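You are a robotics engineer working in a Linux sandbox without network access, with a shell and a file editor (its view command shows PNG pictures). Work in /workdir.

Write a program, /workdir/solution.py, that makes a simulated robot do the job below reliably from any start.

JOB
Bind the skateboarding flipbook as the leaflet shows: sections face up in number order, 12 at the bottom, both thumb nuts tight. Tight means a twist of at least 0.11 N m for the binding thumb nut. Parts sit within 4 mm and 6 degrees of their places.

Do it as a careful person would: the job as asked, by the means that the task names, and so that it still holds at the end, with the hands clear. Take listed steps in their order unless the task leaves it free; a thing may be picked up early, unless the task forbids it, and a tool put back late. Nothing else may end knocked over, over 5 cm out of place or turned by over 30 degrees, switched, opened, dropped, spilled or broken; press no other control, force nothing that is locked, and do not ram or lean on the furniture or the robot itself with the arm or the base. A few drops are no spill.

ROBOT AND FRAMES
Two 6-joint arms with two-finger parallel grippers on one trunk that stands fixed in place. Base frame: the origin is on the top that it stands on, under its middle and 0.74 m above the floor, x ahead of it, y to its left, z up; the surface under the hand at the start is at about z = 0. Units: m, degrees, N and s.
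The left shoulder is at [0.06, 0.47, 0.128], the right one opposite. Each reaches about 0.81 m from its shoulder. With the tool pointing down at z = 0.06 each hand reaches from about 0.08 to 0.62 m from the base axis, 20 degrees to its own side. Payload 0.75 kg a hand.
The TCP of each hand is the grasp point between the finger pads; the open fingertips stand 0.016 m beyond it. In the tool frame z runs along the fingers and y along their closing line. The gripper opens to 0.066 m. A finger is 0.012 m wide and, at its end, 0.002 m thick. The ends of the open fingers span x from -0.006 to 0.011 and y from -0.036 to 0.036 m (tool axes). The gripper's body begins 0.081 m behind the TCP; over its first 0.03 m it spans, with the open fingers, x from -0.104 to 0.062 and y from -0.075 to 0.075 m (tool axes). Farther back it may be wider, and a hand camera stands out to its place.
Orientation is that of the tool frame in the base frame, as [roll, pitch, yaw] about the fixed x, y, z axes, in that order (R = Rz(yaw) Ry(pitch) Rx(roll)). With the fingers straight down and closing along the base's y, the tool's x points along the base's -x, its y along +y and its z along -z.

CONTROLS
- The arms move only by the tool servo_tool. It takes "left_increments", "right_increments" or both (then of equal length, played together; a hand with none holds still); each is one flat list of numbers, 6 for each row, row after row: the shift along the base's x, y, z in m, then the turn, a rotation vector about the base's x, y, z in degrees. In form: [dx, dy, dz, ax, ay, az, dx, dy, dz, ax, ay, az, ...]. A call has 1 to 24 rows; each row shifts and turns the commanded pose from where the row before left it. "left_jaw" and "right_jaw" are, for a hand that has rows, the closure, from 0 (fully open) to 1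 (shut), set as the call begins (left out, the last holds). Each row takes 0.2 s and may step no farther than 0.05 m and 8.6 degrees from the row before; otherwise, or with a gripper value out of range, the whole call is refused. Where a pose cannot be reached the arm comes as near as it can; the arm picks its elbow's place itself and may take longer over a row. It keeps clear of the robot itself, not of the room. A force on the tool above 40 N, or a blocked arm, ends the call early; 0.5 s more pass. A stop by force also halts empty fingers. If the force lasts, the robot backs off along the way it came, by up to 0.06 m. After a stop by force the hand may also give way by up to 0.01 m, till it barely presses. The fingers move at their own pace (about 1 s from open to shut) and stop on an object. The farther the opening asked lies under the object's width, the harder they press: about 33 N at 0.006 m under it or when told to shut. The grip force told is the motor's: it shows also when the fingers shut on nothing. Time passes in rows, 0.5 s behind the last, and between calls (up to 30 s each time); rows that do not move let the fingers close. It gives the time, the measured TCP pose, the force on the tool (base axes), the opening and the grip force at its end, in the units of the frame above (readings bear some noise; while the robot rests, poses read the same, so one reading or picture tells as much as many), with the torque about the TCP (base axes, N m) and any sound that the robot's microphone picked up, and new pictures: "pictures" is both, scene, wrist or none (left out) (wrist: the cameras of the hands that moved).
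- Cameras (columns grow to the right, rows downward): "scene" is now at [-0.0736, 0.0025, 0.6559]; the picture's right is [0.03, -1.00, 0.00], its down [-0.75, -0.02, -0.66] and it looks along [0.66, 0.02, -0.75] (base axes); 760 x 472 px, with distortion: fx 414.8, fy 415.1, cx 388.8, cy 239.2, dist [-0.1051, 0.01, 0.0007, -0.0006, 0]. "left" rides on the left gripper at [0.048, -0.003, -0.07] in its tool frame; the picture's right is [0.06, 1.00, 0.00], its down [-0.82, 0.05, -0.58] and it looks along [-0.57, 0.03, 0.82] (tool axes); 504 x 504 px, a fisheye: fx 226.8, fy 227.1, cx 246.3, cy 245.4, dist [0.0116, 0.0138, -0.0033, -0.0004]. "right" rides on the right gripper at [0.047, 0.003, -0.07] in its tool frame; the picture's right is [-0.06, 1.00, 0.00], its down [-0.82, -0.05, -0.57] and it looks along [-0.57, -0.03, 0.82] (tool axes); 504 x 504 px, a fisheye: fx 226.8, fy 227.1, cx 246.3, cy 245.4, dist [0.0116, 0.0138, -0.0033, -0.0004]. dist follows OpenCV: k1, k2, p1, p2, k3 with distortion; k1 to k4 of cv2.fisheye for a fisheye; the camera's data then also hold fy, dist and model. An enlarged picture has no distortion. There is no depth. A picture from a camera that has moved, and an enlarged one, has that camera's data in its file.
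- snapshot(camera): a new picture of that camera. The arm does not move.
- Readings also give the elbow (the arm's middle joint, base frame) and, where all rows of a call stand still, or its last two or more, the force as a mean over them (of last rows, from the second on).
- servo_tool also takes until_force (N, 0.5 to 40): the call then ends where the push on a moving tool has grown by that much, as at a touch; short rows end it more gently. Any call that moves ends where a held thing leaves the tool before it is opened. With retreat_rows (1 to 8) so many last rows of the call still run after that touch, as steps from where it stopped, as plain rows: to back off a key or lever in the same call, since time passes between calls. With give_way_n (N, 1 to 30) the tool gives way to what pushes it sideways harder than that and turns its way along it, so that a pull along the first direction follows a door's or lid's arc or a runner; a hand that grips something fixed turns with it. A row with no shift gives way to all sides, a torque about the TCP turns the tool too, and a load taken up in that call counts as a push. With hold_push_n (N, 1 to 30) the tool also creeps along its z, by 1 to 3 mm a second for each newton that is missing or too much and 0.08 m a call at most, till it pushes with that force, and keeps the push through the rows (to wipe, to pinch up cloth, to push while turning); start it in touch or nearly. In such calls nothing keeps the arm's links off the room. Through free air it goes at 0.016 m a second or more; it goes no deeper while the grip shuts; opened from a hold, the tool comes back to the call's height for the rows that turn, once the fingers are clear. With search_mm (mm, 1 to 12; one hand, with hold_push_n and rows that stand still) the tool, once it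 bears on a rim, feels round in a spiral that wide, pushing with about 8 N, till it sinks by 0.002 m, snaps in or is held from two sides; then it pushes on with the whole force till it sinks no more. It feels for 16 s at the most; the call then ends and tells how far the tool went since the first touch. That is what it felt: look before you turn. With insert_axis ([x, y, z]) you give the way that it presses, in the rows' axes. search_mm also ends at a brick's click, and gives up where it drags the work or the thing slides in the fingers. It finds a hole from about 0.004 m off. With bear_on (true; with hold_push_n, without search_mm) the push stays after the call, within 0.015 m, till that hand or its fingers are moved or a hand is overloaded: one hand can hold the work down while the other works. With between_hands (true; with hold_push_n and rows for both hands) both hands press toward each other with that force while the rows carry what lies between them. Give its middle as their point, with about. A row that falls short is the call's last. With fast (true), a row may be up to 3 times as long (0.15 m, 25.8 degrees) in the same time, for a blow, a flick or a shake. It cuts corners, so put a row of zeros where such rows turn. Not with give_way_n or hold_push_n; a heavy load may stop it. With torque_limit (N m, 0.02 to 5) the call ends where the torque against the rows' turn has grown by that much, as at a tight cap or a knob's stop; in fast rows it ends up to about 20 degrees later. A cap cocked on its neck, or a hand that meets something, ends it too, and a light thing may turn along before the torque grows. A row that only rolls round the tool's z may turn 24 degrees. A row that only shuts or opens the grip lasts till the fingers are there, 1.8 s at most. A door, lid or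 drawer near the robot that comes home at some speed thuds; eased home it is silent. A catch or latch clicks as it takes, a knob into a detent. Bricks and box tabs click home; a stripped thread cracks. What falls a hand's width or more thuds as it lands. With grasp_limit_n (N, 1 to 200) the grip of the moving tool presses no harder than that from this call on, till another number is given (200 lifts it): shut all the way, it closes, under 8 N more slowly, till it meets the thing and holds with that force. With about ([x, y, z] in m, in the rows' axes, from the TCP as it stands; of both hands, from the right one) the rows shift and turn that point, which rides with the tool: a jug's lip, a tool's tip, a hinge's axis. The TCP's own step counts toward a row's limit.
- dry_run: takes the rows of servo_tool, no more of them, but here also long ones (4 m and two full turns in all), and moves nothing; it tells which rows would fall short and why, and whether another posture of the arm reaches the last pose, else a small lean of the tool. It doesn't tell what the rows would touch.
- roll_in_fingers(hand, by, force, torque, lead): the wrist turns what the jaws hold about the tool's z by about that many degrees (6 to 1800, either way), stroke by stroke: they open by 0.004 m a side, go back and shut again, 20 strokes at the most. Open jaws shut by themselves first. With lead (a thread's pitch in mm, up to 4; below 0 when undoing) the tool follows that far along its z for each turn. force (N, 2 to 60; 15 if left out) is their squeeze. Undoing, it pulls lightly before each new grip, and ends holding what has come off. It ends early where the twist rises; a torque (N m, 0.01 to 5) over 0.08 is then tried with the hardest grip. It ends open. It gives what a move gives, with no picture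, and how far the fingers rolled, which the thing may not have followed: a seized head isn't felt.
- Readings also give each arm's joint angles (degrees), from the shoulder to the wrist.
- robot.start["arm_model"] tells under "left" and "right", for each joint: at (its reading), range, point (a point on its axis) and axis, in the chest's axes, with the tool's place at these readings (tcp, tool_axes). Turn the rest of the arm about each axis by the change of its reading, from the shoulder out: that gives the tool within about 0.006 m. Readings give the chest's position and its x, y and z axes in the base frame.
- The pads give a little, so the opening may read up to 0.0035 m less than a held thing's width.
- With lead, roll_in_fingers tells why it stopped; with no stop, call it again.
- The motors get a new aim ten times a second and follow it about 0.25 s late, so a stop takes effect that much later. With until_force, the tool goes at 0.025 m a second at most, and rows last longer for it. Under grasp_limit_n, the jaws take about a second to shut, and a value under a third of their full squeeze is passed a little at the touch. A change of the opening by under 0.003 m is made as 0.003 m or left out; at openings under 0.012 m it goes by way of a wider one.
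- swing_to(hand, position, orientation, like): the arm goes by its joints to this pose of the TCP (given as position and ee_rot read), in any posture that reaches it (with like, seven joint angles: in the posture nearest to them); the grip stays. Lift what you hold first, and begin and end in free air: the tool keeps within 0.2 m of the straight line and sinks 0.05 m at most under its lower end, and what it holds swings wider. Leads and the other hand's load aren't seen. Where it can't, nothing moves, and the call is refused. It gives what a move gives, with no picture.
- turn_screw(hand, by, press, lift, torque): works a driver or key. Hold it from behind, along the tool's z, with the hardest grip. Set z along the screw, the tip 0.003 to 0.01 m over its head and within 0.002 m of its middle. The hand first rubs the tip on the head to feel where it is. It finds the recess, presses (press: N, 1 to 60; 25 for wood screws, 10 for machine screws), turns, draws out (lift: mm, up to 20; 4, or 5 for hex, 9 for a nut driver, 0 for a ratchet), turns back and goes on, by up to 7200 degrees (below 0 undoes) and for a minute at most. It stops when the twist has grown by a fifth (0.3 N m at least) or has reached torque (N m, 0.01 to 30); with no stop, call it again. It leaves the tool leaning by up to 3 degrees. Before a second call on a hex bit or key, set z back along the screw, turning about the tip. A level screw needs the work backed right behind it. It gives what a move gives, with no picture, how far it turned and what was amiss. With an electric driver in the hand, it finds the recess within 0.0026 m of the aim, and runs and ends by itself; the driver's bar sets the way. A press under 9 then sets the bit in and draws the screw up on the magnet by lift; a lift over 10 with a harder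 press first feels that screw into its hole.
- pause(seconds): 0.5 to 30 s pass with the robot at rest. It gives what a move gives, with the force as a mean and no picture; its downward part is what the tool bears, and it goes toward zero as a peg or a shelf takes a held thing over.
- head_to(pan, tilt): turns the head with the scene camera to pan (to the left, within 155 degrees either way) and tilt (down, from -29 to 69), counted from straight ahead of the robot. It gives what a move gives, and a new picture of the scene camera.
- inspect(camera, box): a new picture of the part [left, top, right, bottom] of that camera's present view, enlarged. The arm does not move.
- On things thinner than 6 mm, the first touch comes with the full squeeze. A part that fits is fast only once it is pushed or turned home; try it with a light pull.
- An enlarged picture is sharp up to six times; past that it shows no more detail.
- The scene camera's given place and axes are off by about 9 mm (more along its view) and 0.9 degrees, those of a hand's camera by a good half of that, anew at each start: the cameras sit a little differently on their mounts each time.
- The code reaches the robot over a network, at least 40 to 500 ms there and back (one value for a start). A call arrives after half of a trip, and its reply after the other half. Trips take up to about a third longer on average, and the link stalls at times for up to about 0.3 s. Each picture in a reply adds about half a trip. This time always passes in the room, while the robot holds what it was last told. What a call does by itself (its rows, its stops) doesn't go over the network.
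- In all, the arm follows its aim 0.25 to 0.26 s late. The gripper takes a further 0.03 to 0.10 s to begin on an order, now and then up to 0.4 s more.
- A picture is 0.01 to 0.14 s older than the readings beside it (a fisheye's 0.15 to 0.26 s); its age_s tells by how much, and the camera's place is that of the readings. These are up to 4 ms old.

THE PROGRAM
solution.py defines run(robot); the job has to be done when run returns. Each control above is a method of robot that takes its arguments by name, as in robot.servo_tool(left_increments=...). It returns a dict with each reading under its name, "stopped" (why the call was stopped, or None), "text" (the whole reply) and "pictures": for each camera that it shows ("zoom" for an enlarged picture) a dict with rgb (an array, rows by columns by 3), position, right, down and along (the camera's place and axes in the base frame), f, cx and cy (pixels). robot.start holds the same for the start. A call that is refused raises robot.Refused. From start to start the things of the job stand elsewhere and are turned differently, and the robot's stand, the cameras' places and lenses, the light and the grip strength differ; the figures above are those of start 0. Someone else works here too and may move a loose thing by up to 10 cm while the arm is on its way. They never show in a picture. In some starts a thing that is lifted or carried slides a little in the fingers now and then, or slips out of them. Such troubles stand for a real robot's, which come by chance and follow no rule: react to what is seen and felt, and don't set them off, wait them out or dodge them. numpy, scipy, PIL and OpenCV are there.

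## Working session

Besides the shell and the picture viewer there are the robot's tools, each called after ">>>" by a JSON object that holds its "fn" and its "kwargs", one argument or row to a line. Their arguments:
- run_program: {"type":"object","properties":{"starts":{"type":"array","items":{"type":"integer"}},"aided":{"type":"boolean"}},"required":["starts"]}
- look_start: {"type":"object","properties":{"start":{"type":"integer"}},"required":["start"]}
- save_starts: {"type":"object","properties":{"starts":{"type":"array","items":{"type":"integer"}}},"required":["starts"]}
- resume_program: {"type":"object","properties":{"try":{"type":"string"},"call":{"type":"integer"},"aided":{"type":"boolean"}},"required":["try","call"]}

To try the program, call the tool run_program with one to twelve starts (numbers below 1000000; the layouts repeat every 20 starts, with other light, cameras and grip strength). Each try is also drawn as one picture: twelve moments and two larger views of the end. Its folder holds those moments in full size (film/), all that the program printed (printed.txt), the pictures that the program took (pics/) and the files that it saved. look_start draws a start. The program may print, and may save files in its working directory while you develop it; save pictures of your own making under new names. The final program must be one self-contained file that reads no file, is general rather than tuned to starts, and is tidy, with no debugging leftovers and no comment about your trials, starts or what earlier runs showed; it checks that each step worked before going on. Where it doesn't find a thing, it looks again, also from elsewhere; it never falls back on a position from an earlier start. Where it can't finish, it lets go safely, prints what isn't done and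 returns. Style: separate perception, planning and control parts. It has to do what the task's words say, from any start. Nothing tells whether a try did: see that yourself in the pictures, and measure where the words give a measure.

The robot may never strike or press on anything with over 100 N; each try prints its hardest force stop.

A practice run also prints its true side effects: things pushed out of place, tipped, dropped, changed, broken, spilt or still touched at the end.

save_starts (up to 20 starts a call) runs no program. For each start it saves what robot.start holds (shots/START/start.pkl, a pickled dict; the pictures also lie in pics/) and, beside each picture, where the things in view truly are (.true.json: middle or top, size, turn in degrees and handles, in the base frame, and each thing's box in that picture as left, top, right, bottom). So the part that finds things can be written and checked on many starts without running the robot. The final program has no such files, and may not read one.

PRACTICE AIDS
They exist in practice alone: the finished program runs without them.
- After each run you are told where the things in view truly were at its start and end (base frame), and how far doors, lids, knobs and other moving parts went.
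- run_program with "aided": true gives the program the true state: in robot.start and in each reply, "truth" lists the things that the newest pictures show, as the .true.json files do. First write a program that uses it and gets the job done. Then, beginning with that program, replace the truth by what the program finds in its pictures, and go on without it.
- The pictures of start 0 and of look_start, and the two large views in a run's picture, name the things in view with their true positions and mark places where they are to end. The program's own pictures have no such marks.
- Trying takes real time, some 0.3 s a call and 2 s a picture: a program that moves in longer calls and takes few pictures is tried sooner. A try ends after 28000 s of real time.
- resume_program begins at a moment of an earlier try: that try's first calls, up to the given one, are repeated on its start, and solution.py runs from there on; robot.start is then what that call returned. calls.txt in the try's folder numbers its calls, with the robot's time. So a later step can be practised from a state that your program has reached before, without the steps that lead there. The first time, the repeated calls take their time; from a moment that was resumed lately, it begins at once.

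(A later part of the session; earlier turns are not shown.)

>>> {"fn": "run_program", "kwargs": {
  "starts": [200,201,202,203,204,205,206,207,208,209,210,211],
  "aided": false
}}

```text
start 200: the program ran to its end; ended at 2264 s after 1490 calls; force stops 0; side effects: none; picture: runs/043_start200/film.png
truly, at the start (base frame, m): card section one middle [0.385, -0.22, 0.018], turned -90.0 degrees; card section two middle [0.275, 0.12, 0.018], turned -90.0 degrees; card section three middle [0.495, -0.355, 0.018], turned -90.0 degrees; card section four middle [0.385, 0.255, 0.018], turned -90.0 degrees; card section five middle [0.495, 0.255, 0.018], turned -90.0 degrees; card section six middle [0.275, -0.355, 0.018], turned -90.0 degrees; card section seven middle [0.275, 0.255, 0.018], turned -90.0 degrees; card section eight middle [0.495, -0.22, 0.018], turned -90.0 degrees; card section nine middle [0.385, 0.12, 0.018], turned -90.0 degrees; card section ten middle [0.495, 0.12, 0.018], turned -90.0 degrees; card section eleven middle [0.275, -0.22, 0.018], turned -90.0 degrees; card section twelve middle [0.385, -0.355, 0.018], turned -90.0 degrees; front cover middle [0.495, -0.05, 0.018], turned -90.0 degrees; spine bar middle [0.41, 0.005, 0.019], turned -90.0 degrees; binding thumb nut middle [0.419, -0.07, 0.016], turned -164.0 degrees; binding thumb nut middle [0.344, -0.142, 0.016], turned -50.0 degrees
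truly, at the end (base frame, m): card section one middle [0.309, -0.051, 0.054], turned -90.0 degrees; card section two middle [0.309, -0.051, 0.052], turned -90.0 degrees; card section three middle [0.309, -0.051, 0.049], turned -91.0 degrees; card section four middle [0.309, -0.051, 0.047], turned -91.0 degrees; card section five middle [0.309, -0.051, 0.044], turned -91.0 degrees; card section six middle [0.309, -0.051, 0.042], turned -91.0 degrees; card section seven middle [0.308, -0.051, 0.039], turned -91.0 degrees; card section eight middle [0.309, -0.051, 0.036], turned -91.0 degrees; card section nine middle [0.309, -0.051, 0.034], turned -91.0 degrees; card section ten middle [0.309, -0.051, 0.031], turned -91.0 degrees; card section eleven middle [0.309, -0.051, 0.029], turned -91.0 degrees; card section twelve middle [0.309, -0.051, 0.026], turned -91.0 degrees; front cover middle [0.309, -0.051, 0.057], turned -90.0 degrees; spine bar middle [0.309, -0.009, 0.059], turned -90.0 degrees; binding thumb nut middle [0.291, -0.009, 0.068], turned -130.0 degrees; binding thumb nut middle [0.328, -0.009, 0.068], turned -89.0 degrees
{'RETRY': 3, 'TWIST': 2, 'REGAIN': 4}

start 201: the program ran to its end; ended at 1736 s after 1374 calls; force stops 0; side effects: none; picture: runs/043_start201/film.png
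truly, at the start (base frame, m): card section one middle [0.385, -0.22, 0.018], turned -90.0 degrees; card section two middle [0.275, 0.12, 0.018], turned -90.0 degrees; card section three middle [0.495, -0.355, 0.018], turned -90.0 degrees; card section four middle [0.385, 0.255, 0.018], turned -90.0 degrees; card section five middle [0.495, 0.255, 0.018], turned -90.0 degrees; card section six middle [0.275, -0.355, 0.018], turned -90.0 degrees; card section seven middle [0.275, 0.255, 0.018], turned -90.0 degrees; card section eight middle [0.495, -0.22, 0.018], turned -90.0 degrees; card section nine middle [0.385, 0.12, 0.018], turned -90.0 degrees; card section ten middle [0.495, 0.12, 0.018], turned -90.0 degrees; card section eleven middle [0.275, -0.22, 0.018], turned -90.0 degrees; card section twelve middle [0.385, -0.355, 0.018], turned -90.0 degrees; front cover middle [0.495, -0.05, 0.018], turned -90.0 degrees; spine bar middle [0.41, 0.005, 0.019], turned -90.0 degrees; binding thumb nut middle [0.387, -0.041, 0.016], turned 140.0 degrees; binding thumb nut middle [0.37, -0.137, 0.016], turned 107.0 degrees
truly, at the end (base frame, m): card section one middle [0.308, -0.051, 0.054], turned -90.0 degrees; card section two middle [0.309, -0.051, 0.052], turned -90.0 degrees; card section three middle [0.309, -0.051, 0.049], turned -90.0 degrees; card section four middle [0.31, -0.051, 0.047], turned -90.0 degrees; card section five middle [0.31, -0.051, 0.044], turned -89.0 degrees; card section six middle [0.309, -0.051, 0.042], turned -89.0 degrees; card section seven middle [0.309, -0.051, 0.039], turned -89.0 degrees; card section eight middle [0.309, -0.051, 0.036], turned -90.0 degrees; card section nine middle [0.309, -0.051, 0.034], turned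 -90.0 degrees; card section ten middle [0.309, -0.051, 0.031], turned -90.0 degrees; card section eleven middle [0.31, -0.051, 0.029], turned -89.0 degrees; card section twelve middle [0.309, -0.051, 0.026], turned -90.0 degrees; front cover middle [0.308, -0.051, 0.057], turned -90.0 degrees; spine bar middle [0.308, -0.009, 0.06], turned -89.0 degrees; binding thumb nut middle [0.29, -0.009, 0.068], turned 170.0 degrees; binding thumb nut middle [0.327, -0.009, 0.068], turned 132.0 degrees
{'SLIPPED': 2, 'RETRY': 2, 'FAILED': 2, 'SEEK': 2, 'HALT': 2, 'STOPPED': 2, 'TWIST': 2, 'REGAIN': 5}

start 202: the program ran to its end; ended at 2197 s after 1518 calls; force stops 0; side effects: none; picture: runs/043_start202/film.png
truly, at the start (base frame, m): card section one middle [0.385, -0.17, 0.018], turned -90.0 degrees; card section two middle [0.275, 0.17, 0.018], turned -90.0 degrees; card section three middle [0.495, -0.305, 0.018], turned -90.0 degrees; card section four middle [0.385, 0.305, 0.018], turned -90.0 degrees; card section five middle [0.495, 0.305, 0.018], turned -90.0 degrees; card section six middle [0.275, -0.305, 0.018], turned -90.0 degrees; card section seven middle [0.275, 0.305, 0.018], turned -90.0 degrees; card section eight middle [0.495, -0.17, 0.018], turned -90.0 degrees; card section nine middle [0.385, 0.17, 0.018], turned -90.0 degrees; card section ten middle [0.495, 0.17, 0.018], turned -90.0 degrees; card section eleven middle [0.275, -0.17, 0.018], turned -90.0 degrees; card section twelve middle [0.385, -0.305, 0.018], turned -90.0 degrees; front cover middle [0.495, 0.0, 0.018], turned -90.0 degrees; spine bar middle [0.41, 0.055, 0.019], turned -90.0 degrees; binding thumb nut middle [0.378, 0.017, 0.016], turned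 121.0 degrees; binding thumb nut middle [0.372, -0.022, 0.016], turned 47.0 degrees
truly, at the end (base frame, m): card section two middle [0.31, 0.001, 0.052], turned -89.0 degrees; card section three middle [0.31, 0.001, 0.049], turned -89.0 degrees; card section five middle [0.31, 0.0, 0.044], turned -90.0 degrees; card section six middle [0.31, 0.0, 0.042], turned -90.0 degrees; card section eight middle [0.309, 0.001, 0.036], turned -90.0 degrees; card section nine middle [0.31, 0.001, 0.034], turned -90.0 degrees; card section eleven middle [0.31, 0.001, 0.029], turned -90.0 degrees; card section twelve middle [0.31, 0.001, 0.026], turned -90.0 degrees; front cover middle [0.309, 0.0, 0.057], turned -90.0 degrees; spine bar middle [0.309, 0.042, 0.06], turned -90.0 degrees; binding thumb nut middle [0.291, 0.043, 0.068], turned 150.0 degrees; binding thumb nut middle [0.328, 0.043, 0.068], turned -146.0 degrees; yellow t-shirt middle [0.419, -0.533, 0.034], its own corners (two of the hem, then the upper outer ends) [[0.488, -0.533, 0.002], [0.431, -0.533, 0.001], [0.391, -0.439, 0.001], [0.478, -0.615, 0.005]], the middle of its top edge [0.328, -0.528, 0.002], 21% lying open; back cover middle [0.31, 0.001, 0.044], turned -90.0 degrees; flipbook project board middle [0.385, 0.0, 0.015], turned -90.0 degrees
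{'TWIST': 2, 'REGAIN': 3, 'TURNOVER': 2}

start 203: the program ran to its end; ended at 1958 s after 1472 calls; force stops 0; side effects: none; picture: runs/043_start203/film.png
truly, at the start (base frame, m): card section one middle [0.385, -0.22, 0.018], turned -90.0 degrees; card section two middle [0.275, 0.12, 0.018], turned -90.0 degrees; card section three middle [0.495, -0.355, 0.018], turned -90.0 degrees; card section four middle [0.385, 0.255, 0.018], turned -90.0 degrees; card section five middle [0.495, 0.255, 0.018], turned -90.0 degrees; card section six middle [0.275, -0.355, 0.018], turned -90.0 degrees; card section seven middle [0.275, 0.255, 0.018], turned -90.0 degrees; card section eight middle [0.495, -0.22, 0.018], turned -90.0 degrees; card section nine middle [0.385, 0.12, 0.018], turned -90.0 degrees; card section ten middle [0.495, 0.12, 0.018], turned -90.0 degrees; card section eleven middle [0.275, -0.22, 0.018], turned -90.0 degrees; card section twelve middle [0.385, -0.355, 0.018], turned -90.0 degrees; front cover middle [0.495, -0.05, 0.018], turned -90.0 degrees; spine bar middle [0.41, 0.005, 0.019], turned -90.0 degrees; binding thumb nut middle [0.41, -0.055, 0.016], turned -90.0 degrees; binding thumb nut middle [0.366, -0.075, 0.016], turned -30.0 degrees
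truly, at the end (base frame, m): card section one middle [0.311, -0.049, 0.054], turned -90.0 degrees; card section two middle [0.31, -0.049, 0.052], turned -90.0 degrees; card section three middle [0.31, -0.049, 0.049], turned -91.0 degrees; card section four middle [0.31, -0.049, 0.047], turned -91.0 degrees; card section five middle [0.31, -0.049, 0.044], turned -91.0 degrees; card section six middle [0.31, -0.049, 0.042], turned -91.0 degrees; card section seven middle [0.31, -0.049, 0.039], turned -90.0 degrees; card section eight middle [0.31, -0.049, 0.036], turned -91.0 degrees; card section nine middle [0.31, -0.049, 0.034], turned -90.0 degrees; card section ten middle [0.31, -0.049, 0.031], turned -90.0 degrees; card section eleven middle [0.311, -0.049, 0.029], turned -90.0 degrees; card section twelve middle [0.31, -0.049, 0.026], turned -91.0 degrees; front cover middle [0.31, -0.05, 0.057], turned -91.0 degrees; spine bar middle [0.31, -0.008, 0.06], turned -90.0 degrees; binding thumb nut middle [0.292, -0.007, 0.068], turned -75.0 degrees; binding thumb nut middle [0.329, -0.007, 0.068], turned -5.0 degrees
{'RETRY': 4, 'TWIST': 2, 'REGAIN': 5}

start 204: the program ran to its end; ended at 1889 s after 1394 calls; force stops 0; side effects: none; picture: runs/043_start204/film.png
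truly, at the start (base frame, m): card section one middle [0.385, -0.22, 0.018], turned -90.0 degrees; card section two middle [0.275, 0.12, 0.018], turned -90.0 degrees; card section three middle [0.495, -0.355, 0.018], turned -90.0 degrees; card section four middle [0.385, 0.255, 0.018], turned -90.0 degrees; card section five middle [0.495, 0.255, 0.018], turned -90.0 degrees; card section six middle [0.275, -0.355, 0.018], turned -90.0 degrees; card section seven middle [0.275, 0.255, 0.018], turned -90.0 degrees; card section eight middle [0.495, -0.22, 0.018], turned -90.0 degrees; card section nine middle [0.385, 0.12, 0.018], turned -90.0 degrees; card section ten middle [0.495, 0.12, 0.018], turned -90.0 degrees; card section eleven middle [0.275, -0.22, 0.018], turned -90.0 degrees; card section twelve middle [0.385, -0.355, 0.018], turned -90.0 degrees; front cover middle [0.495, -0.05, 0.018], turned -90.0 degrees; spine bar middle [0.41, 0.005, 0.019], turned -90.0 degrees; binding thumb nut middle [0.419, -0.074, 0.016], turned -46.0 degrees; binding thumb nut middle [0.359, -0.136, 0.016], turned 12.0 degrees
truly, at the end (base frame, m): card section one middle [0.308, -0.05, 0.054], turned -91.0 degrees; card section two middle [0.309, -0.05, 0.052], turned -90.0 degrees; card section three middle [0.309, -0.05, 0.049], turned -90.0 degrees; card section four middle [0.31, -0.05, 0.047], turned -89.0 degrees; card section five middle [0.309, -0.05, 0.044], turned -90.0 degrees; card section six middle [0.309, -0.05, 0.042], turned -90.0 degrees; card section seven middle [0.309, -0.05, 0.039], turned -90.0 degrees; card section eight middle [0.308, -0.05, 0.036], turned -91.0 degrees; card section nine middle [0.31, -0.05, 0.034], turned -89.0 degrees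; card section ten middle [0.31, -0.05, 0.031], turned -89.0 degrees; card section eleven middle [0.31, -0.05, 0.029], turned -90.0 degrees; card section twelve middle [0.309, -0.05, 0.026], turned -90.0 degrees; front cover middle [0.309, -0.05, 0.057], turned -90.0 degrees; spine bar middle [0.309, -0.008, 0.06], turned -90.0 degrees; binding thumb nut middle [0.291, -0.008, 0.068], turned -11.0 degrees; binding thumb nut middle [0.328, -0.008, 0.068], turned 46.0 degrees
{'TWIST': 2, 'REGAIN': 4}

start 205: the program ran to its end; ended at 2405 s after 1595 calls; force stops 0; side effects: none; picture: runs/043_start205/film.png
truly, at the start (base frame, m): card section one middle [0.385, -0.22, 0.018], turned -90.0 degrees; card section two middle [0.275, 0.12, 0.018], turned -90.0 degrees; card section three middle [0.495, -0.355, 0.018], turned -90.0 degrees; card section four middle [0.385, 0.255, 0.018], turned -90.0 degrees; card section five middle [0.495, 0.255, 0.018], turned -90.0 degrees; card section six middle [0.275, -0.355, 0.018], turned -90.0 degrees; card section seven middle [0.275, 0.255, 0.018], turned -90.0 degrees; card section eight middle [0.495, -0.22, 0.018], turned -90.0 degrees; card section nine middle [0.385, 0.12, 0.018], turned -90.0 degrees; card section ten middle [0.495, 0.12, 0.018], turned -90.0 degrees; card section eleven middle [0.275, -0.22, 0.018], turned -90.0 degrees; card section twelve middle [0.385, -0.355, 0.018], turned -90.0 degrees; front cover middle [0.495, -0.05, 0.018], turned -90.0 degrees; spine bar middle [0.41, 0.005, 0.019], turned -90.0 degrees; binding thumb nut middle [0.401, -0.063, 0.016], turned -61.0 degrees; binding thumb nut middle [0.387, -0.109, 0.016], turned -49.0 degrees
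truly, at the end (base frame, m): card section one middle [0.309, -0.052, 0.054], turned -90.0 degrees; card section two middle [0.308, -0.052, 0.052], turned -91.0 degrees; card section three middle [0.307, -0.052, 0.049], turned -91.0 degrees; card section four middle [0.308, -0.051, 0.047], turned -90.0 degrees; card section five middle [0.309, -0.051, 0.044], turned -90.0 degrees; card section six middle [0.308, -0.052, 0.042], turned -91.0 degrees; card section seven middle [0.308, -0.051, 0.039], turned -90.0 degrees; card section eight middle [0.308, -0.051, 0.036], turned -91.0 degrees; card section nine middle [0.308, -0.051, 0.034], turned -91.0 degrees; card section ten middle [0.308, -0.051, 0.031], turned -91.0 degrees; card section eleven middle [0.308, -0.051, 0.029], turned -91.0 degrees; card section twelve middle [0.308, -0.051, 0.026], turned -91.0 degrees; front cover middle [0.308, -0.052, 0.057], turned -90.0 degrees; spine bar middle [0.308, -0.01, 0.06], turned -90.0 degrees; binding thumb nut middle [0.29, -0.009, 0.068], turned -21.0 degrees; binding thumb nut middle [0.327, -0.009, 0.068], turned -54.0 degrees
{'RETRY': 11, 'FAILED': 1, 'SEEK': 1, 'TWIST': 2, 'REGAIN': 3}

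start 206: the program ran to its end; ended at 2636 s after 1642 calls; force stops 0; side effects: none; picture: runs/043_start206/film.png
truly, at the start (base frame, m): card section one middle [0.385, -0.22, 0.018], turned -90.0 degrees; card section two middle [0.275, 0.12, 0.018], turned -90.0 degrees; card section three middle [0.495, -0.355, 0.018], turned -90.0 degrees; card section four middle [0.385, 0.255, 0.018], turned -90.0 degrees; card section five middle [0.495, 0.255, 0.018], turned -90.0 degrees; card section six middle [0.275, -0.355, 0.018], turned -90.0 degrees; card section seven middle [0.275, 0.255, 0.018], turned -90.0 degrees; card section eight middle [0.495, -0.22, 0.018], turned -90.0 degrees; card section nine middle [0.385, 0.12, 0.018], turned -90.0 degrees; card section ten middle [0.495, 0.12, 0.018], turned -90.0 degrees; card section eleven middle [0.275, -0.22, 0.018], turned -90.0 degrees; card section twelve middle [0.385, -0.355, 0.018], turned -90.0 degrees; front cover middle [0.495, -0.05, 0.018], turned -90.0 degrees; spine bar middle [0.41, 0.005, 0.019], turned -90.0 degrees; binding thumb nut middle [0.375, -0.028, 0.016], turned 16.0 degrees; binding thumb nut middle [0.333, -0.172, 0.016], turned -165.0 degrees
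truly, at the end (base frame, m): card section one middle [0.309, -0.051, 0.054], turned -90.0 degrees; card section two middle [0.309, -0.051, 0.052], turned -90.0 degrees; card section three middle [0.309, -0.051, 0.049], turned -91.0 degrees; card section four middle [0.31, -0.051, 0.047], turned -90.0 degrees; card section five middle [0.309, -0.051, 0.044], turned -90.0 degrees; card section six middle [0.309, -0.051, 0.042], turned -91.0 degrees; card section seven middle [0.31, -0.051, 0.039], turned -89.0 degrees; card section eight middle [0.308, -0.051, 0.036], turned -91.0 degrees; card section nine middle [0.309, -0.051, 0.034], turned -90.0 degrees; card section ten middle [0.309, -0.051, 0.031], turned -90.0 degrees; card section eleven middle [0.309, -0.051, 0.029], turned -90.0 degrees; card section twelve middle [0.309, -0.051, 0.026], turned -91.0 degrees; front cover middle [0.31, -0.051, 0.057], turned -89.0 degrees; spine bar middle [0.309, -0.009, 0.06], turned -90.0 degrees; binding thumb nut middle [0.291, -0.009, 0.068], turned 52.0 degrees; binding thumb nut middle [0.328, -0.009, 0.068], turned -136.0 degrees
{'RETRY': 1, 'TWIST': 2, 'REGAIN': 3}

start 207: the program ran to its end; ended at 1847 s after 1294 calls; force stops 0; side effects: none; picture: runs/043_start207/film.png
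truly, at the start (base frame, m): card section one middle [0.285, -0.17, 0.018], turned -90.0 degrees; card section two middle [0.175, 0.17, 0.018], turned -90.0 degrees; card section three middle [0.395, -0.305, 0.018], turned -90.0 degrees; card section four middle [0.285, 0.305, 0.018], turned -90.0 degrees; card section five middle [0.395, 0.305, 0.018], turned -90.0 degrees; card section six middle [0.175, -0.305, 0.018], turned -90.0 degrees; card section seven middle [0.175, 0.305, 0.018], turned -90.0 degrees; card section eight middle [0.395, -0.17, 0.018], turned -90.0 degrees; card section nine middle [0.285, 0.17, 0.018], turned -90.0 degrees; card section ten middle [0.395, 0.17, 0.018], turned -90.0 degrees; card section eleven middle [0.175, -0.17, 0.018], turned -90.0 degrees; card section twelve middle [0.285, -0.305, 0.018], turned -90.0 degrees; front cover middle [0.395, 0.0, 0.018], turned -90.0 degrees; spine bar middle [0.31, 0.055, 0.019], turned -90.0 degrees; binding thumb nut middle [0.294, 0.019, 0.016], turned 139.0 degrees; binding thumb nut middle [0.332, -0.047, 0.016], turned 137.0 degrees
truly, at the end (base frame, m): card section one middle [0.208, 0.001, 0.054], turned -90.0 degrees; card section two middle [0.208, 0.001, 0.052], turned -91.0 degrees; card section three middle [0.209, 0.001, 0.049], turned -90.0 degrees; card section four middle [0.209, 0.001, 0.047], turned -90.0 degrees; card section five middle [0.209, 0.001, 0.044], turned -90.0 degrees; card section six middle [0.208, 0.001, 0.042], turned -91.0 degrees; card section seven middle [0.209, 0.001, 0.039], turned -90.0 degrees; card section eight middle [0.21, 0.001, 0.036], turned -90.0 degrees; card section nine middle [0.21, 0.001, 0.034], turned -90.0 degrees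; card section ten middle [0.209, 0.001, 0.031], turned -90.0 degrees; card section eleven middle [0.209, 0.001, 0.029], turned -90.0 degrees; card section twelve middle [0.21, 0.001, 0.026], turned -90.0 degrees; front cover middle [0.208, 0.001, 0.057], turned -90.0 degrees; spine bar middle [0.209, 0.043, 0.06], turned -89.0 degrees; binding thumb nut middle [0.228, 0.043, 0.068], turned -78.0 degrees; binding thumb nut middle [0.191, 0.043, 0.068], turned 164.0 degrees
{'SLIPPED': 1, 'RETRY': 2, 'FAILED': 1, 'SEEK': 1, 'HALT': 1, 'STOPPED': 1, 'TWIST': 2, 'REGAIN': 3}

start 208: the program ran to its end; ended at 2286 s after 1622 calls; force stops 0; side effects: none; picture: runs/043_start208/film.png
truly, at the start (base frame, m): card section one middle [0.335, -0.17, 0.018], turned -90.0 degrees; card section two middle [0.225, 0.17, 0.018], turned -90.0 degrees; card section three middle [0.445, -0.305, 0.018], turned -90.0 degrees; card section four middle [0.335, 0.305, 0.018], turned -90.0 degrees; card section five middle [0.445, 0.305, 0.018], turned -90.0 degrees; card section six middle [0.225, -0.305, 0.018], turned -90.0 degrees; card section seven middle [0.225, 0.305, 0.018], turned -90.0 degrees; card section eight middle [0.445, -0.17, 0.018], turned -90.0 degrees; card section nine middle [0.335, 0.17, 0.018], turned -90.0 degrees; card section ten middle [0.445, 0.17, 0.018], turned -90.0 degrees; card section eleven middle [0.225, -0.17, 0.018], turned -90.0 degrees; card section twelve middle [0.335, -0.305, 0.018], turned -90.0 degrees; front cover middle [0.445, 0.0, 0.018], turned -90.0 degrees; spine bar middle [0.36, 0.055, 0.019], turned -90.0 degrees; binding thumb nut middle [0.345, -0.066, 0.016], turned -140.0 degrees; binding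 thumb nut middle [0.277, -0.087, 0.016], turned -57.0 degrees
truly, at the end (base frame, m): card section one middle [0.259, 0.001, 0.054], turned -90.0 degrees; card section two middle [0.258, 0.001, 0.052], turned -90.0 degrees; card section three middle [0.259, 0.001, 0.049], turned -90.0 degrees; card section four middle [0.259, 0.001, 0.047], turned -90.0 degrees; card section five middle [0.259, 0.001, 0.044], turned -90.0 degrees; card section eight middle [0.259, 0.001, 0.036], turned -90.0 degrees; card section nine middle [0.259, 0.001, 0.034], turned -90.0 degrees; card section ten middle [0.259, 0.001, 0.031], turned -90.0 degrees; card section eleven middle [0.259, 0.001, 0.029], turned -90.0 degrees; front cover middle [0.259, 0.001, 0.057], turned -90.0 degrees; spine bar middle [0.259, 0.043, 0.06], turned -90.0 degrees; binding thumb nut middle [0.241, 0.043, 0.068], turned -119.0 degrees; binding thumb nut middle [0.278, 0.043, 0.068], turned -37.0 degrees; yellow t-shirt middle [0.369, -0.533, 0.034], its own corners (two of the hem, then the upper outer ends) [[0.438, -0.533, 0.002], [0.381, -0.533, 0.001], [0.341, -0.439, 0.001], [0.428, -0.615, 0.005]], the middle of its top edge [0.278, -0.528, 0.002], 21% lying open; back cover middle [0.259, 0.001, 0.044], turned -90.0 degrees; flipbook project board middle [0.335, 0.001, 0.015], turned -90.0 degrees
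{'RETRY': 5, 'TWIST': 2, 'REGAIN': 3}

start 209: the program ran to its end; ended at 2688 s after 1722 calls; force stops 0; side effects: none; picture: runs/043_start209/film.png
truly, at the start (base frame, m): card section one middle [0.385, -0.22, 0.018], turned -90.0 degrees; card section two middle [0.275, 0.12, 0.018], turned -90.0 degrees; card section three middle [0.495, -0.355, 0.018], turned -90.0 degrees; card section four middle [0.385, 0.255, 0.018], turned -90.0 degrees; card section five middle [0.495, 0.255, 0.018], turned -90.0 degrees; card section six middle [0.275, -0.355, 0.018], turned -90.0 degrees; card section seven middle [0.275, 0.255, 0.018], turned -90.0 degrees; card section eight middle [0.495, -0.22, 0.018], turned -90.0 degrees; card section nine middle [0.385, 0.12, 0.018], turned -90.0 degrees; card section ten middle [0.495, 0.12, 0.018], turned -90.0 degrees; card section eleven middle [0.275, -0.22, 0.018], turned -90.0 degrees; card section twelve middle [0.385, -0.355, 0.018], turned -90.0 degrees; front cover middle [0.495, -0.05, 0.018], turned -90.0 degrees; spine bar middle [0.41, 0.005, 0.019], turned -90.0 degrees; binding thumb nut middle [0.386, -0.033, 0.016], turned -79.0 degrees; binding thumb nut middle [0.439, -0.156, 0.016], turned -127.0 degrees
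truly, at the end (base frame, m): card section one middle [0.31, -0.049, 0.054], turned -90.0 degrees; card section two middle [0.311, -0.049, 0.052], turned -90.0 degrees; card section three middle [0.31, -0.049, 0.049], turned -90.0 degrees; card section four middle [0.31, -0.049, 0.047], turned -90.0 degrees; card section five middle [0.31, -0.049, 0.044], turned -90.0 degrees; card section six middle [0.31, -0.049, 0.042], turned -90.0 degrees; card section seven middle [0.31, -0.049, 0.039], turned -90.0 degrees; card section eight middle [0.309, -0.049, 0.036], turned -91.0 degrees; card section nine middle [0.31, -0.049, 0.034], turned -90.0 degrees; card section ten middle [0.31, -0.049, 0.031], turned -90.0 degrees; card section eleven middle [0.31, -0.049, 0.029], turned -91.0 degrees; card section twelve middle [0.31, -0.049, 0.026], turned -91.0 degrees; front cover middle [0.31, -0.049, 0.057], turned -90.0 degrees; spine bar middle [0.31, -0.007, 0.06], turned -90.0 degrees; binding thumb nut middle [0.329, -0.007, 0.068], turned -57.0 degrees; binding thumb nut middle [0.292, -0.007, 0.068], turned -77.0 degrees
{'RETRY': 12, 'TWIST': 2, 'REGAIN': 3}

start 210: the program ran to its end; ended at 2556 s after 1687 calls; force stops 0; side effects: none; picture: runs/043_start210/film.png
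truly, at the start (base frame, m): card section one middle [0.385, -0.22, 0.018], turned -90.0 degrees; card section two middle [0.275, 0.12, 0.018], turned -90.0 degrees; card section three middle [0.495, -0.355, 0.018], turned -90.0 degrees; card section four middle [0.385, 0.255, 0.018], turned -90.0 degrees; card section five middle [0.495, 0.255, 0.018], turned -90.0 degrees; card section six middle [0.275, -0.355, 0.018], turned -90.0 degrees; card section seven middle [0.275, 0.255, 0.018], turned -90.0 degrees; card section eight middle [0.495, -0.22, 0.018], turned -90.0 degrees; card section nine middle [0.385, 0.12, 0.018], turned -90.0 degrees; card section ten middle [0.495, 0.12, 0.018], turned -90.0 degrees; card section eleven middle [0.275, -0.22, 0.018], turned -90.0 degrees; card section twelve middle [0.385, -0.355, 0.018], turned -90.0 degrees; front cover middle [0.495, -0.05, 0.018], turned -90.0 degrees; spine bar middle [0.41, 0.005, 0.019], turned -90.0 degrees; binding thumb nut middle [0.379, -0.062, 0.016], turned 142.0 degrees; binding thumb nut middle [0.438, -0.201, 0.016], turned 171.0 degrees
truly, at the end (base frame, m): card section one middle [0.309, -0.049, 0.054], turned -92.0 degrees; card section two middle [0.309, -0.049, 0.052], turned -90.0 degrees; card section three middle [0.309, -0.049, 0.049], turned -92.0 degrees; card section four middle [0.31, -0.049, 0.047], turned -91.0 degrees; card section five middle [0.309, -0.049, 0.044], turned -91.0 degrees; card section six middle [0.309, -0.049, 0.042], turned -91.0 degrees; card section seven middle [0.31, -0.049, 0.039], turned -90.0 degrees; card section eight middle [0.309, -0.049, 0.036], turned -92.0 degrees; card section nine middle [0.31, -0.049, 0.034], turned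 -90.0 degrees; card section ten middle [0.309, -0.049, 0.031], turned -90.0 degrees; card section eleven middle [0.31, -0.049, 0.029], turned -90.0 degrees; card section twelve middle [0.31, -0.049, 0.026], turned -90.0 degrees; front cover middle [0.309, -0.049, 0.057], turned -92.0 degrees; spine bar middle [0.31, -0.008, 0.06], turned -90.0 degrees; binding thumb nut middle [0.329, -0.007, 0.068], turned 148.0 degrees; binding thumb nut middle [0.292, -0.007, 0.068], turned -117.0 degrees
{'SLIPPED': 1, 'RETRY': 2, 'HALT': 1, 'STOPPED': 1, 'TWIST': 2, 'REGAIN': 8, 'TURNOVER': 2}

start 211: the program ran to its end; ended at 2167 s after 1492 calls; force stops 0; side effects: none; picture: runs/043_start211/film.png
truly, at the start (base frame, m): card section one middle [0.385, -0.22, 0.018], turned -90.0 degrees; card section two middle [0.275, 0.12, 0.018], turned -90.0 degrees; card section three middle [0.495, -0.355, 0.018], turned -90.0 degrees; card section four middle [0.385, 0.255, 0.018], turned -90.0 degrees; card section five middle [0.495, 0.255, 0.018], turned -90.0 degrees; card section six middle [0.275, -0.355, 0.018], turned -90.0 degrees; card section seven middle [0.275, 0.255, 0.018], turned -90.0 degrees; card section eight middle [0.495, -0.22, 0.018], turned -90.0 degrees; card section nine middle [0.385, 0.12, 0.018], turned -90.0 degrees; card section ten middle [0.495, 0.12, 0.018], turned -90.0 degrees; card section eleven middle [0.275, -0.22, 0.018], turned -90.0 degrees; card section twelve middle [0.385, -0.355, 0.018], turned -90.0 degrees; front cover middle [0.495, -0.05, 0.018], turned -90.0 degrees; spine bar middle [0.41, 0.005, 0.019], turned -90.0 degrees; binding thumb nut middle [0.441, -0.068, 0.016], turned 37.0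 degrees; binding thumb nut middle [0.368, -0.09, 0.016], turned -162.0 degrees
truly, at the end (base frame, m): card section one middle [0.309, -0.051, 0.054], turned -89.0 degrees; card section two middle [0.309, -0.051, 0.052], turned -89.0 degrees; card section three middle [0.308, -0.051, 0.049], turned -90.0 degrees; card section four middle [0.309, -0.051, 0.047], turned -90.0 degrees; card section five middle [0.31, -0.051, 0.044], turned -90.0 degrees; card section six middle [0.309, -0.051, 0.042], turned -91.0 degrees; card section seven middle [0.309, -0.051, 0.039], turned -90.0 degrees; card section eight middle [0.308, -0.051, 0.036], turned -91.0 degrees; card section nine middle [0.309, -0.051, 0.034], turned -89.0 degrees; card section ten middle [0.309, -0.051, 0.031], turned -89.0 degrees; card section eleven middle [0.31, -0.051, 0.029], turned -89.0 degrees; card section twelve middle [0.309, -0.051, 0.026], turned -91.0 degrees; front cover middle [0.309, -0.051, 0.057], turned -90.0 degrees; spine bar middle [0.308, -0.009, 0.06], turned -90.0 degrees; binding thumb nut middle [0.29, -0.009, 0.068], turned 66.0 degrees; binding thumb nut middle [0.327, -0.009, 0.068], turned -137.0 degrees
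{'RETRY': 2, 'TWIST': 2, 'REGAIN': 5}
```

```bash
cd /workdir; for s in 202 210; do echo == $s; grep -n "TURNOVER\|nut sought\|^nuts\|== nut\|SLIPPED\|laid\|lying nut\|TWIST\|LOOSE" runs/043_start$s/log.txt | cut -c1-190; done; for r in runs/043_*; do echo $r; grep "turned" $r/log.txt | grep True | cut -c1-140 | sed 's/\] \[.*//' ; done | head -70
```

```text
== 202
5:nuts [[381.2   12.05  22.  ]
278:  nut sought 0.93 [379.79  11.03  22.2 ] [ 0.01 -0.    1.  ] [0.93 0.61 0.52 0.51]
280:== nut left [-0.87 -0.5   0.  ] 525 742.9
323:TWIST [] None
325:  nut sought 0.8 [375.72 -23.38  22.11] [-0.01 -0.02  1.  ] [0.8  0.57 0.61 0.44]
327:== nut right [0.95 0.25 0.17] 914 1279.9
331:nuts [[373.82 -26.21  22.  ]]
332:  nut sought 0.81 [375.74 -23.61  22.04] [-0.   -0.02  1.  ] [0.81 0.58 0.53 0.46]
334:== nut left [ 0.98 -0.    0.17] 934 1321.4
347:nuts [[395.26  48.42  22.  ]]
348:  nut sought 0.89 [399.26  51.01  17.57] [ 1.   -0.03 -0.03] [0.51 0.62 0.89 0.48]
350:TURNOVER left [ 1.   -0.03 -0.03] [-0.17  0.01 -0.98] [ 0.17 -0.   -0.98] [-1.   -0.   -0.03] [0.33 0.17 0.01] 0.009272344326433105 993
351:  lying nut 0.87 [ 1.31 -0.41 -0.6   0.15 -1.29  1.37]
352:  lying nut 0.9 [-0.04 -0.05  0.24  0.19 -0.15  0.08]
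354:  laid 1024 []
355:  nut sought 0.92 [327.45 165.32  18.34] [-1.   -0.02  0.01] [0.45 0.55 0.92 0.47]
357:TURNOVER left [-1.   -0.02  0.01] [ 0.5   0.01 -0.87] [-0.71  0.   -0.71] [-0.25 -0.    0.97] [0.33 0.17 0.01] 0.00811620968685546 1029
358:  lying nut 0.91 [-1.73  0.66 -1.13 -0.03 -1.04 -0.32]
359:  lying nut 0.83 [ 0.15  0.06 -0.77 -0.08 -0.79  0.06]
361:  laid 1053 []
362:  nut sought 0.86 [335.81 165.29  22.  ] [ 0.01 -0.    1.  ] [0.86 0.54 0.54 0.45]
364:== nut left [-0.87 -0.5   0.  ] 1059 1559.8
414:TWIST [] None
== 210
5:nuts [[ 438.06 -205.08   22.  ]
293:  nut sought 0.87 [ 439.2  -203.62   22.15] [ 0.   -0.01  1.  ] [0.87 0.54 0.56 0.44]
295:== nut right [-0.97  0.26  0.  ] 556 816.3
301:SLIPPED 566 []
303:nuts [[ 454.62 -195.14   22.  ]]
304:nuts [[ 452.6  -195.55   22.  ]
306:  nut sought 0.92 [ 459.41 -193.65   18.26] [ 1.    0.04 -0.02] [0.43 0.6  0.92 0.44]
308:TURNOVER right [ 1.    0.04 -0.02] [ 0.  0. -1.] [ 0.  0. -1.] [ 1.   -0.   -0.02] [ 0.33 -0.23  0.01] 0.01133314062865387 575
309:  lying nut 0.91 [-0.34 -0.52 -0.49  0.02  0.41 -0.05]
311:  laid 592 []
312:  nut sought 0.89 [ 334.57 -226.17   17.24] [ 1.   -0.01 -0.03] [0.55 0.6  0.89 0.51]
314:TURNOVER right [ 1.   -0.01 -0.03] [-0.5   0.01 -0.87] [ 0.71 -0.   -0.71] [0.28 0.   0.96] [ 0.33 -0.23  0.01] 0.00714410548878551 596
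315:  lying nut 0.96 [ 2.53 -0.75 -0.3   0.07 -0.52  0.95]
316:  lying nut 0.91 [ 0.19 -0.18  0.36 -0.01 -0.04  0.1 ]
318:  laid 617 []
319:  nut sought 0.91 [ 327.44 -226.72   21.76] [0. 0. 1.] [0.91 0.51 0.54 0.48]
321:== nut right [-0.87  0.5   0.  ] 621 939.6
384:TWIST [] None
386:  nut sought 0.84 [378.42 -64.93  22.27] [0.01 0.01 1.  ] [0.84 0.65 0.54 0.47]
388:== nut right [0.97 0.26 0.  ] 1138 1697.1
390:nuts [[459.85 -21.7   22.  ]]
391:  nut sought 0.83 [459.16 -20.29  22.13] [ 0.01 -0.01  1.  ] [0.83 0.54 0.5  0.49]
393:== nut left [ 0.61 -0.61  0.5 ] 1151 1735.9
453:TWIST [] None
runs/043_start200
  turned 25 True [0.12 0.1  0.14 0.14 0.16
  turned 25 True [ 0.02 -0.04  0.15  0.15  0.22
  turned 30 True [0.04 0.07 0.1  0.12 0.15 0.2 
  turned 25 True [ 0.04 -0.04  0.14  0.19  0.22
runs/043_start201
  turned 201 True [0.08 0.06 0.1  0.1  0.12 0.11 0.14 0.13 0.17
  turned 35 True [0.08 0.01 0.01 0.   0.16 0.17 0.21
  turned 198 True [0.09 0.14 0.14 0.12 0.15 0.18
  turned 25 True [ 0.02 -0.03  0.11  0.23  0.26
runs/043_start202
  turned 213 True [0.04 0.05 0.09 0.12 0.1  0.13 0.17 0.13 0.16
  turned 25 True [-0.03 -0.11  0.15  0.17  0.24
  turned 237 True [0.07 0.08 0.07 0.11 0.07 0.12 0.13 0.17 0.17
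  turned 15 True [0.18 0.17 0.23
runs/043_start203
  turned 226 True [0.03 0.04 0.05 0.05 0.05 0.08 0.05 0.08 0.12 0.12 0.14 0.15 0.13 0.19
  turned 15 True [0.18 0.16 0.23
  turned 25 True [-0.02  0.01  0.11  0.15  0.21
  turned 30 True [ 0.1   0.08 -0.    0.01  0.14  0.25
runs/043_start204
  turned 206 True [0.05 0.05 0.12 0.12 0.07 0.08 0.13 0.14 0.15 0.17
  turned 35 True [ 0.11  0.08  0.06 -0.03  0.05  0.17  0.2 
  turned 198 True [0.12 0.12 0.1  0.13 0.16 0.17
  turned 20 True [-0.02  0.08  0.21  0.22
runs/043_start205
  turned 35 True [-0.05 -0.1   0.09  0.1   0.12  0.16  0.22
  turned 15 True [0.19 0.18 0.26
  turned 116 True [0.11 0.09 0.15 0.2 
  turned 35 True [ 0.09  0.03 -0.   -0.07  0.1   0.16  0.22
runs/043_start206
  turned 107 True [0.06 0.05 0.1  0.11 0.08 0.18 0.19
  turned 25 True [-0.02 -0.    0.08  0.17  0.18
  turned 160 True [0.06 0.08 0.09 0.06 0.09 0.16 0.15 0.18
  turned 30 True [ 0.03  0.01 -0.01  0.03  0.16  0.23
runs/043_start207
  turned 214 True [0.07 0.09 0.1  0.04 0.1  0.06 0.09 0.07 0.09 0.08 0.14 0.15 0.13 0.18
  turned 15 True [0.18 0.2  0.15
  turned 239 True [0.06 0.05 0.09 0.11 0.14 0.15 0.16
  turned 20 True [-0.02  0.03  0.23  0.22
runs/043_start208
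  turned 100 True [0.12 0.09 0.12 0.13 0.16 0.14 0.14 0.19
  turned 20 True [0.01 0.1  0.19 0.16
  turned 61 True [0.03 0.08 0.18 0.15 0.14
  turned 30 True [-0.01 -0.04  0.02  0.13  0.19  0.23
runs/043_start209
  turned 230 True [0.08 0.09 0.08 0.11 0.12 0.13 0.11 0.15 0.15 0.19
  turned 15 True [0.17 0.22 0.2 
  turned 30 True [ 0.01 -0.08  0.05  0.11  0.17  0.17
  turned 15 True [0.19 0.16 0.12
runs/043_start210
  turned 219 True [ 0.05  0.02 -0.04  0.07  0.08  0.07  0.07  0.09  0.1   0.1   0.11  0.1   0.16  0.14  0.2 
  turned 15 True [0.23 0.22 0.23
  turned 222 True [0.11 0.12 0.1  0.14 0.16 0.2 
  turned 15 True [0.21 0.23 0.25
runs/043_start211
  turned 40 True [-0.   -0.06  0.06  0.09  0.14  0.12  0.16  0.18
  turned 15 True [0.22 0.24 0.24
  turned 114 True [0.14 0.11 0.09 0.15 0.15 0.17
  turned 30 True [ 0.07 -0.   -0.04  0.04  0.2   0.19
```

View /workdir/runs/043_start202/film.png

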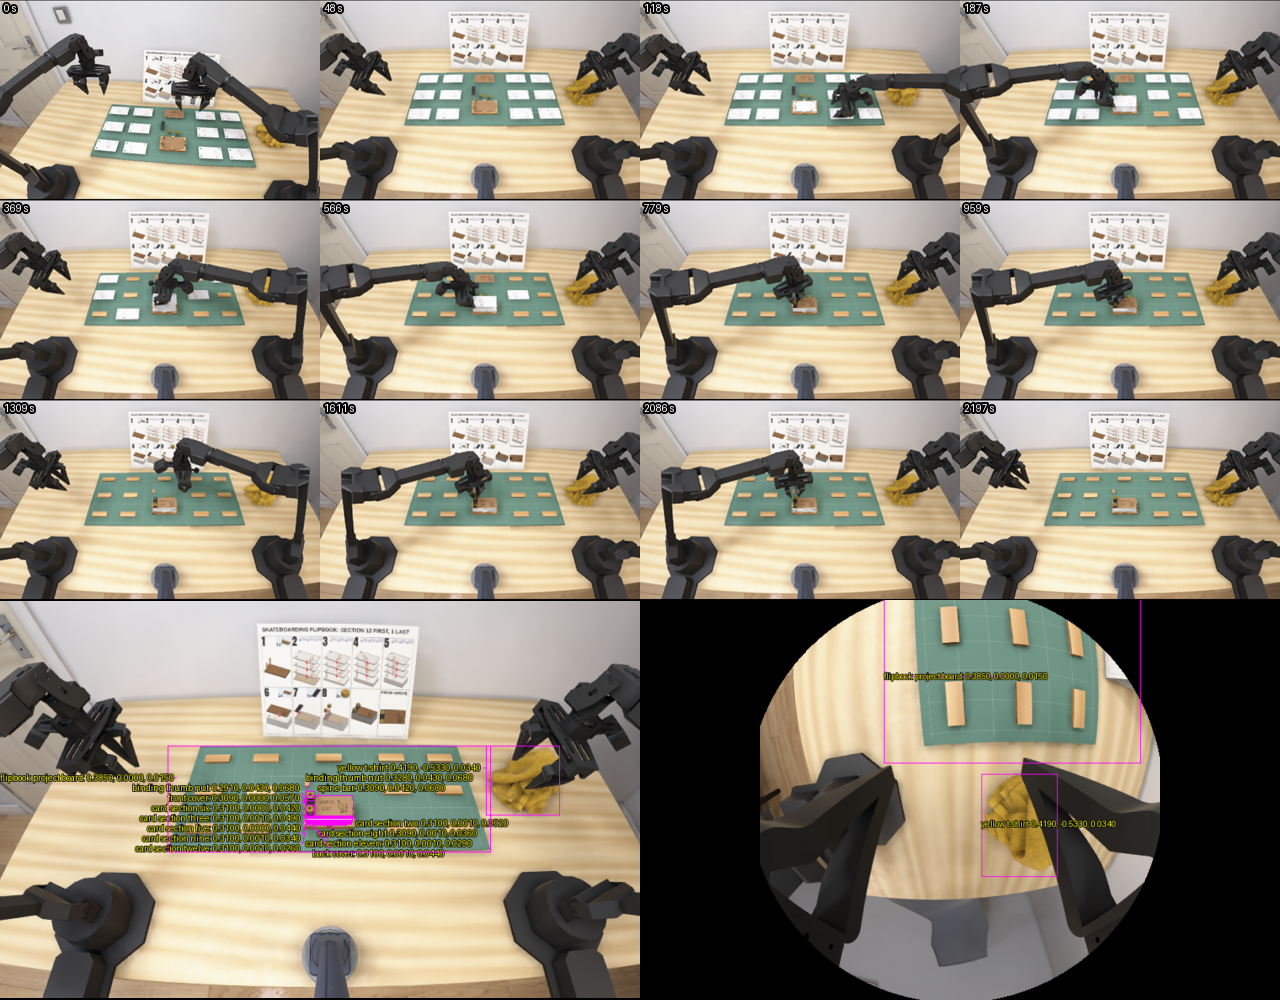

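```bash
cd /workdir && sed -n 325,348p runs/043_start202/log.txt | cut -c1-200; echo; sed -n 386,393p runs/043_start210/log.txt | cut -c1-200; echo; grep -n -B5 "RETRY" runs/043_start209/log.txt | cut -c1-150 | head -80
```

```text
  nut sought 0.8 [375.72 -23.38  22.11] [-0.01 -0.02  1.  ] [0.8  0.57 0.61 0.44]
  truth []
== nut right [0.95 0.25 0.17] 914 1279.9
  nut 0.88 [374.06 -24.95  22.23] [-0.09 -0.07] [-7.52 -0.33 37.21]
  nut 0.98 [374.23 -25.07  22.81] [-0.18 -0.18] [-0.03  0.82 19.14]
down [-0.16 -0.88 -2.72  0.05 -0.1   0.73]
nuts [[373.82 -26.21  22.  ]]
  nut sought 0.81 [375.74 -23.61  22.04] [-0.   -0.02  1.  ] [0.81 0.58 0.53 0.46]
  truth []
== nut left [ 0.98 -0.    0.17] 934 1321.4
  nut 0.97 [373.41 -27.7   22.02] [-0.02 -0.02] [-8.57  6.82 36.14]
  nut 0.98 [373.24 -27.6   22.17] [0.11 0.01] [-1.21  0.25 20.11]
down [ 0.34  0.72  0.41 -0.28 -0.2  -0.4 ]
  nut 0.76 [372.59 -27.72 105.94] [13.09 -1.44] [0.41 0.14 7.56]
  tips 0.9
post [-0.72 -0.35 -0.  ]
  nut 0.69 [314.99  36.81  97.46] [-3.08 -0.05] [-1.18  0.46 10.41]
on [-0.48  1.06 -5.76  0.37 -0.12 -0.  ] [ 0.03  0.02 -0.07 -0.24 -0.41 -0.02] []
pressed [ 0.2  -0.63  4.68 -0.67 -0.51  0.  ] []
  nut 0.5 [329.6   32.71  74.48] [ 5.09 13.28] [ 6.18  0.81 37.72]
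  nut 0.52 [329.66  32.68  72.96] [3.33 6.72] [-0.74 -1.53 31.1 ]
  nut 0.48 [330.12  32.28  74.42] [ -2.19 -11.26] [15.53  0.86 39.5 ]
nuts [[395.26  48.42  22.  ]]
  nut sought 0.89 [399.26  51.01  17.57] [ 1.   -0.03 -0.03] [0.51 0.62 0.89 0.48]

  nut sought 0.84 [378.42 -64.93  22.27] [0.01 0.01 1.  ] [0.84 0.65 0.54 0.47]
  truth []
== nut right [0.97 0.26 0.  ] 1138 1697.1
  nut 0.22 [376.17 -56.45  23.6 ] [-0.06  0.03] [-2.84 -7.86 34.3 ]
nuts [[459.85 -21.7   22.  ]]
  nut sought 0.83 [459.16 -20.29  22.13] [ 0.01 -0.01  1.  ] [0.83 0.54 0.5  0.49]
  truth []
== nut left [ 0.61 -0.61  0.5 ] 1151 1735.9

36-  tips 0.98
37-posts [ 0.16  0.28  0.29 -0.    0.   -0.4 ] [300.64   5.14  65.66]
38-on [-1.48 -1.82 -4.5  -0.51  0.06  0.18] [-0.2, -2.3, 3.9]
39-  held 0.92 [ 0.03  0.   -0.16 -0.08  0.13 -0.04]
40-sunk [-0.11 -0.2 ] None
41:RETRY
--
43-  tips 0.95
44-posts [ 0.14 -0.25  0.06 -0.    0.   -0.14] [300.78   4.89  65.54]
45-on [-0.78 -2.78 -4.53 -0.4   0.1   0.23] [2.6, 2.0, 9.7]
46-  held 0.93 [ 0.   -0.02 -0.08 -0.25 -0.09 -0.09]
47-sunk [ 0.01 -0.23] None
48:RETRY
--
86-  tips 0.83
87-posts [-0.83  0.49 -0.01 -0.   -0.   -0.26] [300.56   5.43  66.26]
88-on [ 0.57  0.69 -2.88  0.06 -0.03 -0.17] [1.5, -1.1, 3.2]
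89-  held 0.87 [ 0.01  0.01  0.02 -0.01  0.01 -0.05]
90-sunk [1.61 1.65] None
91:RETRY
--
111-  tips 1.0
112-posts [-0.09  0.04 -0.22 -0.   -0.    0.07] [300.23   5.73  66.06]
113-on [-0.97  1.67 -3.23  0.33  0.38 -0.26] [-0.3, 1.1, 2.1]
114-  held 0.86 [-0.04  0.    0.02  0.1   0.11  0.1 ]
115-sunk [1.47 1.14] None
116:RETRY
--
118-  tips 0.83
119-posts [ 0.34  0.03 -0.09 -0.    0.   -0.07] [300.57   5.76  66.09]
120-on [-0.22  0.65 -2.37  0.1   0.32 -0.26] [1.4, -0.4, 3.0]
121-  held 0.87 [-0.06  0.    0.04  0.1   0.11  0.1 ]
122-sunk [2.33 2.04] None
123:RETRY
124-  held 0.9 [ 0.06  0.01 -0.02 -0.03 -0.06 -0.04]
125-  tips 0.88
126-posts [-0.16  0.04  0.11 -0.   -0.    0.18] [300.41   5.8   66.26]
127:RETRY
--
183-  tips 1.0
184-posts [ 0.05  0.04 -0.43  0.    0.   -0.03] [300.06   5.56  65.4 ]
185-on [-0.57 -0.54 -2.4  -0.07 -0.05  0.13] [1.1, 0.2, 6.6]
186-  held 0.7 [1.01 0.09 0.15 0.8  0.2  0.25]
187-sunk [1.63 2.2 ] None
188:RETRY
--
190-  tips 1.0
191-posts [ 0.22 -0.18 -0.49  0.    0.   -0.12] [300.28   5.38  65.16]
192-on [-0.74 -1.67 -3.69 -0.07  0.03  0.32] [1.4, 0.3, 6.8]
193-  held 0.73 [ 0.34  0.01 -0.13  0.33  0.22  0.07]
194-sunk [0.48 0.68] None
195:RETRY
--
305-  tips 1.0
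306-posts [ 0.38 -0.44  0.36  0.    0.   -0.59] [300.03   4.16  65.7 ]
307-on [ 0.17 -0.78 -2.13  0.01  0.12  0.06] [0.9, 1.4, 5.7]
308-  held 0.79 [ 0.46 -0.26  0.26 -1.11 -0.03 -0.67]
309-sunk [1.6  0.69] None
310:RETRY
--
312-  tips 1.0
313-posts [ 0.31  0.38 -0.32  0.    0.    0.02] [300.34   4.54  65.16]
314-on [ 0.36 -1.15 -2.72  0.19 -0.36  0.21] [1.1, -0.6, 5.4]
315-  held 0.8 [ 0.   -0.16  0.21 -0.79 -0.23 -0.46]
316-sunk [0.77 0.41] None
317:RETRY
--
336-  tips 1.0
337-posts [-0.08  0.15 -0.52 -0.   -0.   -0.31] [300.34   5.8   65.69]
338-on [ 0.62  0.36 -3.07  0.08  0.06 -0.35] [1.7, -3.0, 2.8]
339-  held 0.53 [-0.13 -0.14  0.35 -0.1  -1.73  0.01]
340-sunk [1.26 1.28] None
341:RETRY
--
343-  tips 1.0
344-posts [ 0.13 -0.12 -0.3  -0.   -0.    0.  ] [300.47   5.68  65.7 ]
345-on [ 0.31  0.38 -2.79 -0.01  0.12  0.16] [0.4, -1.2, 2.0]
346-  held 0.59 [-0.44 -0.08  0.62  0.61  3.41  0.84]
347-sunk [1.99 1.37] None
348:RETRY
```

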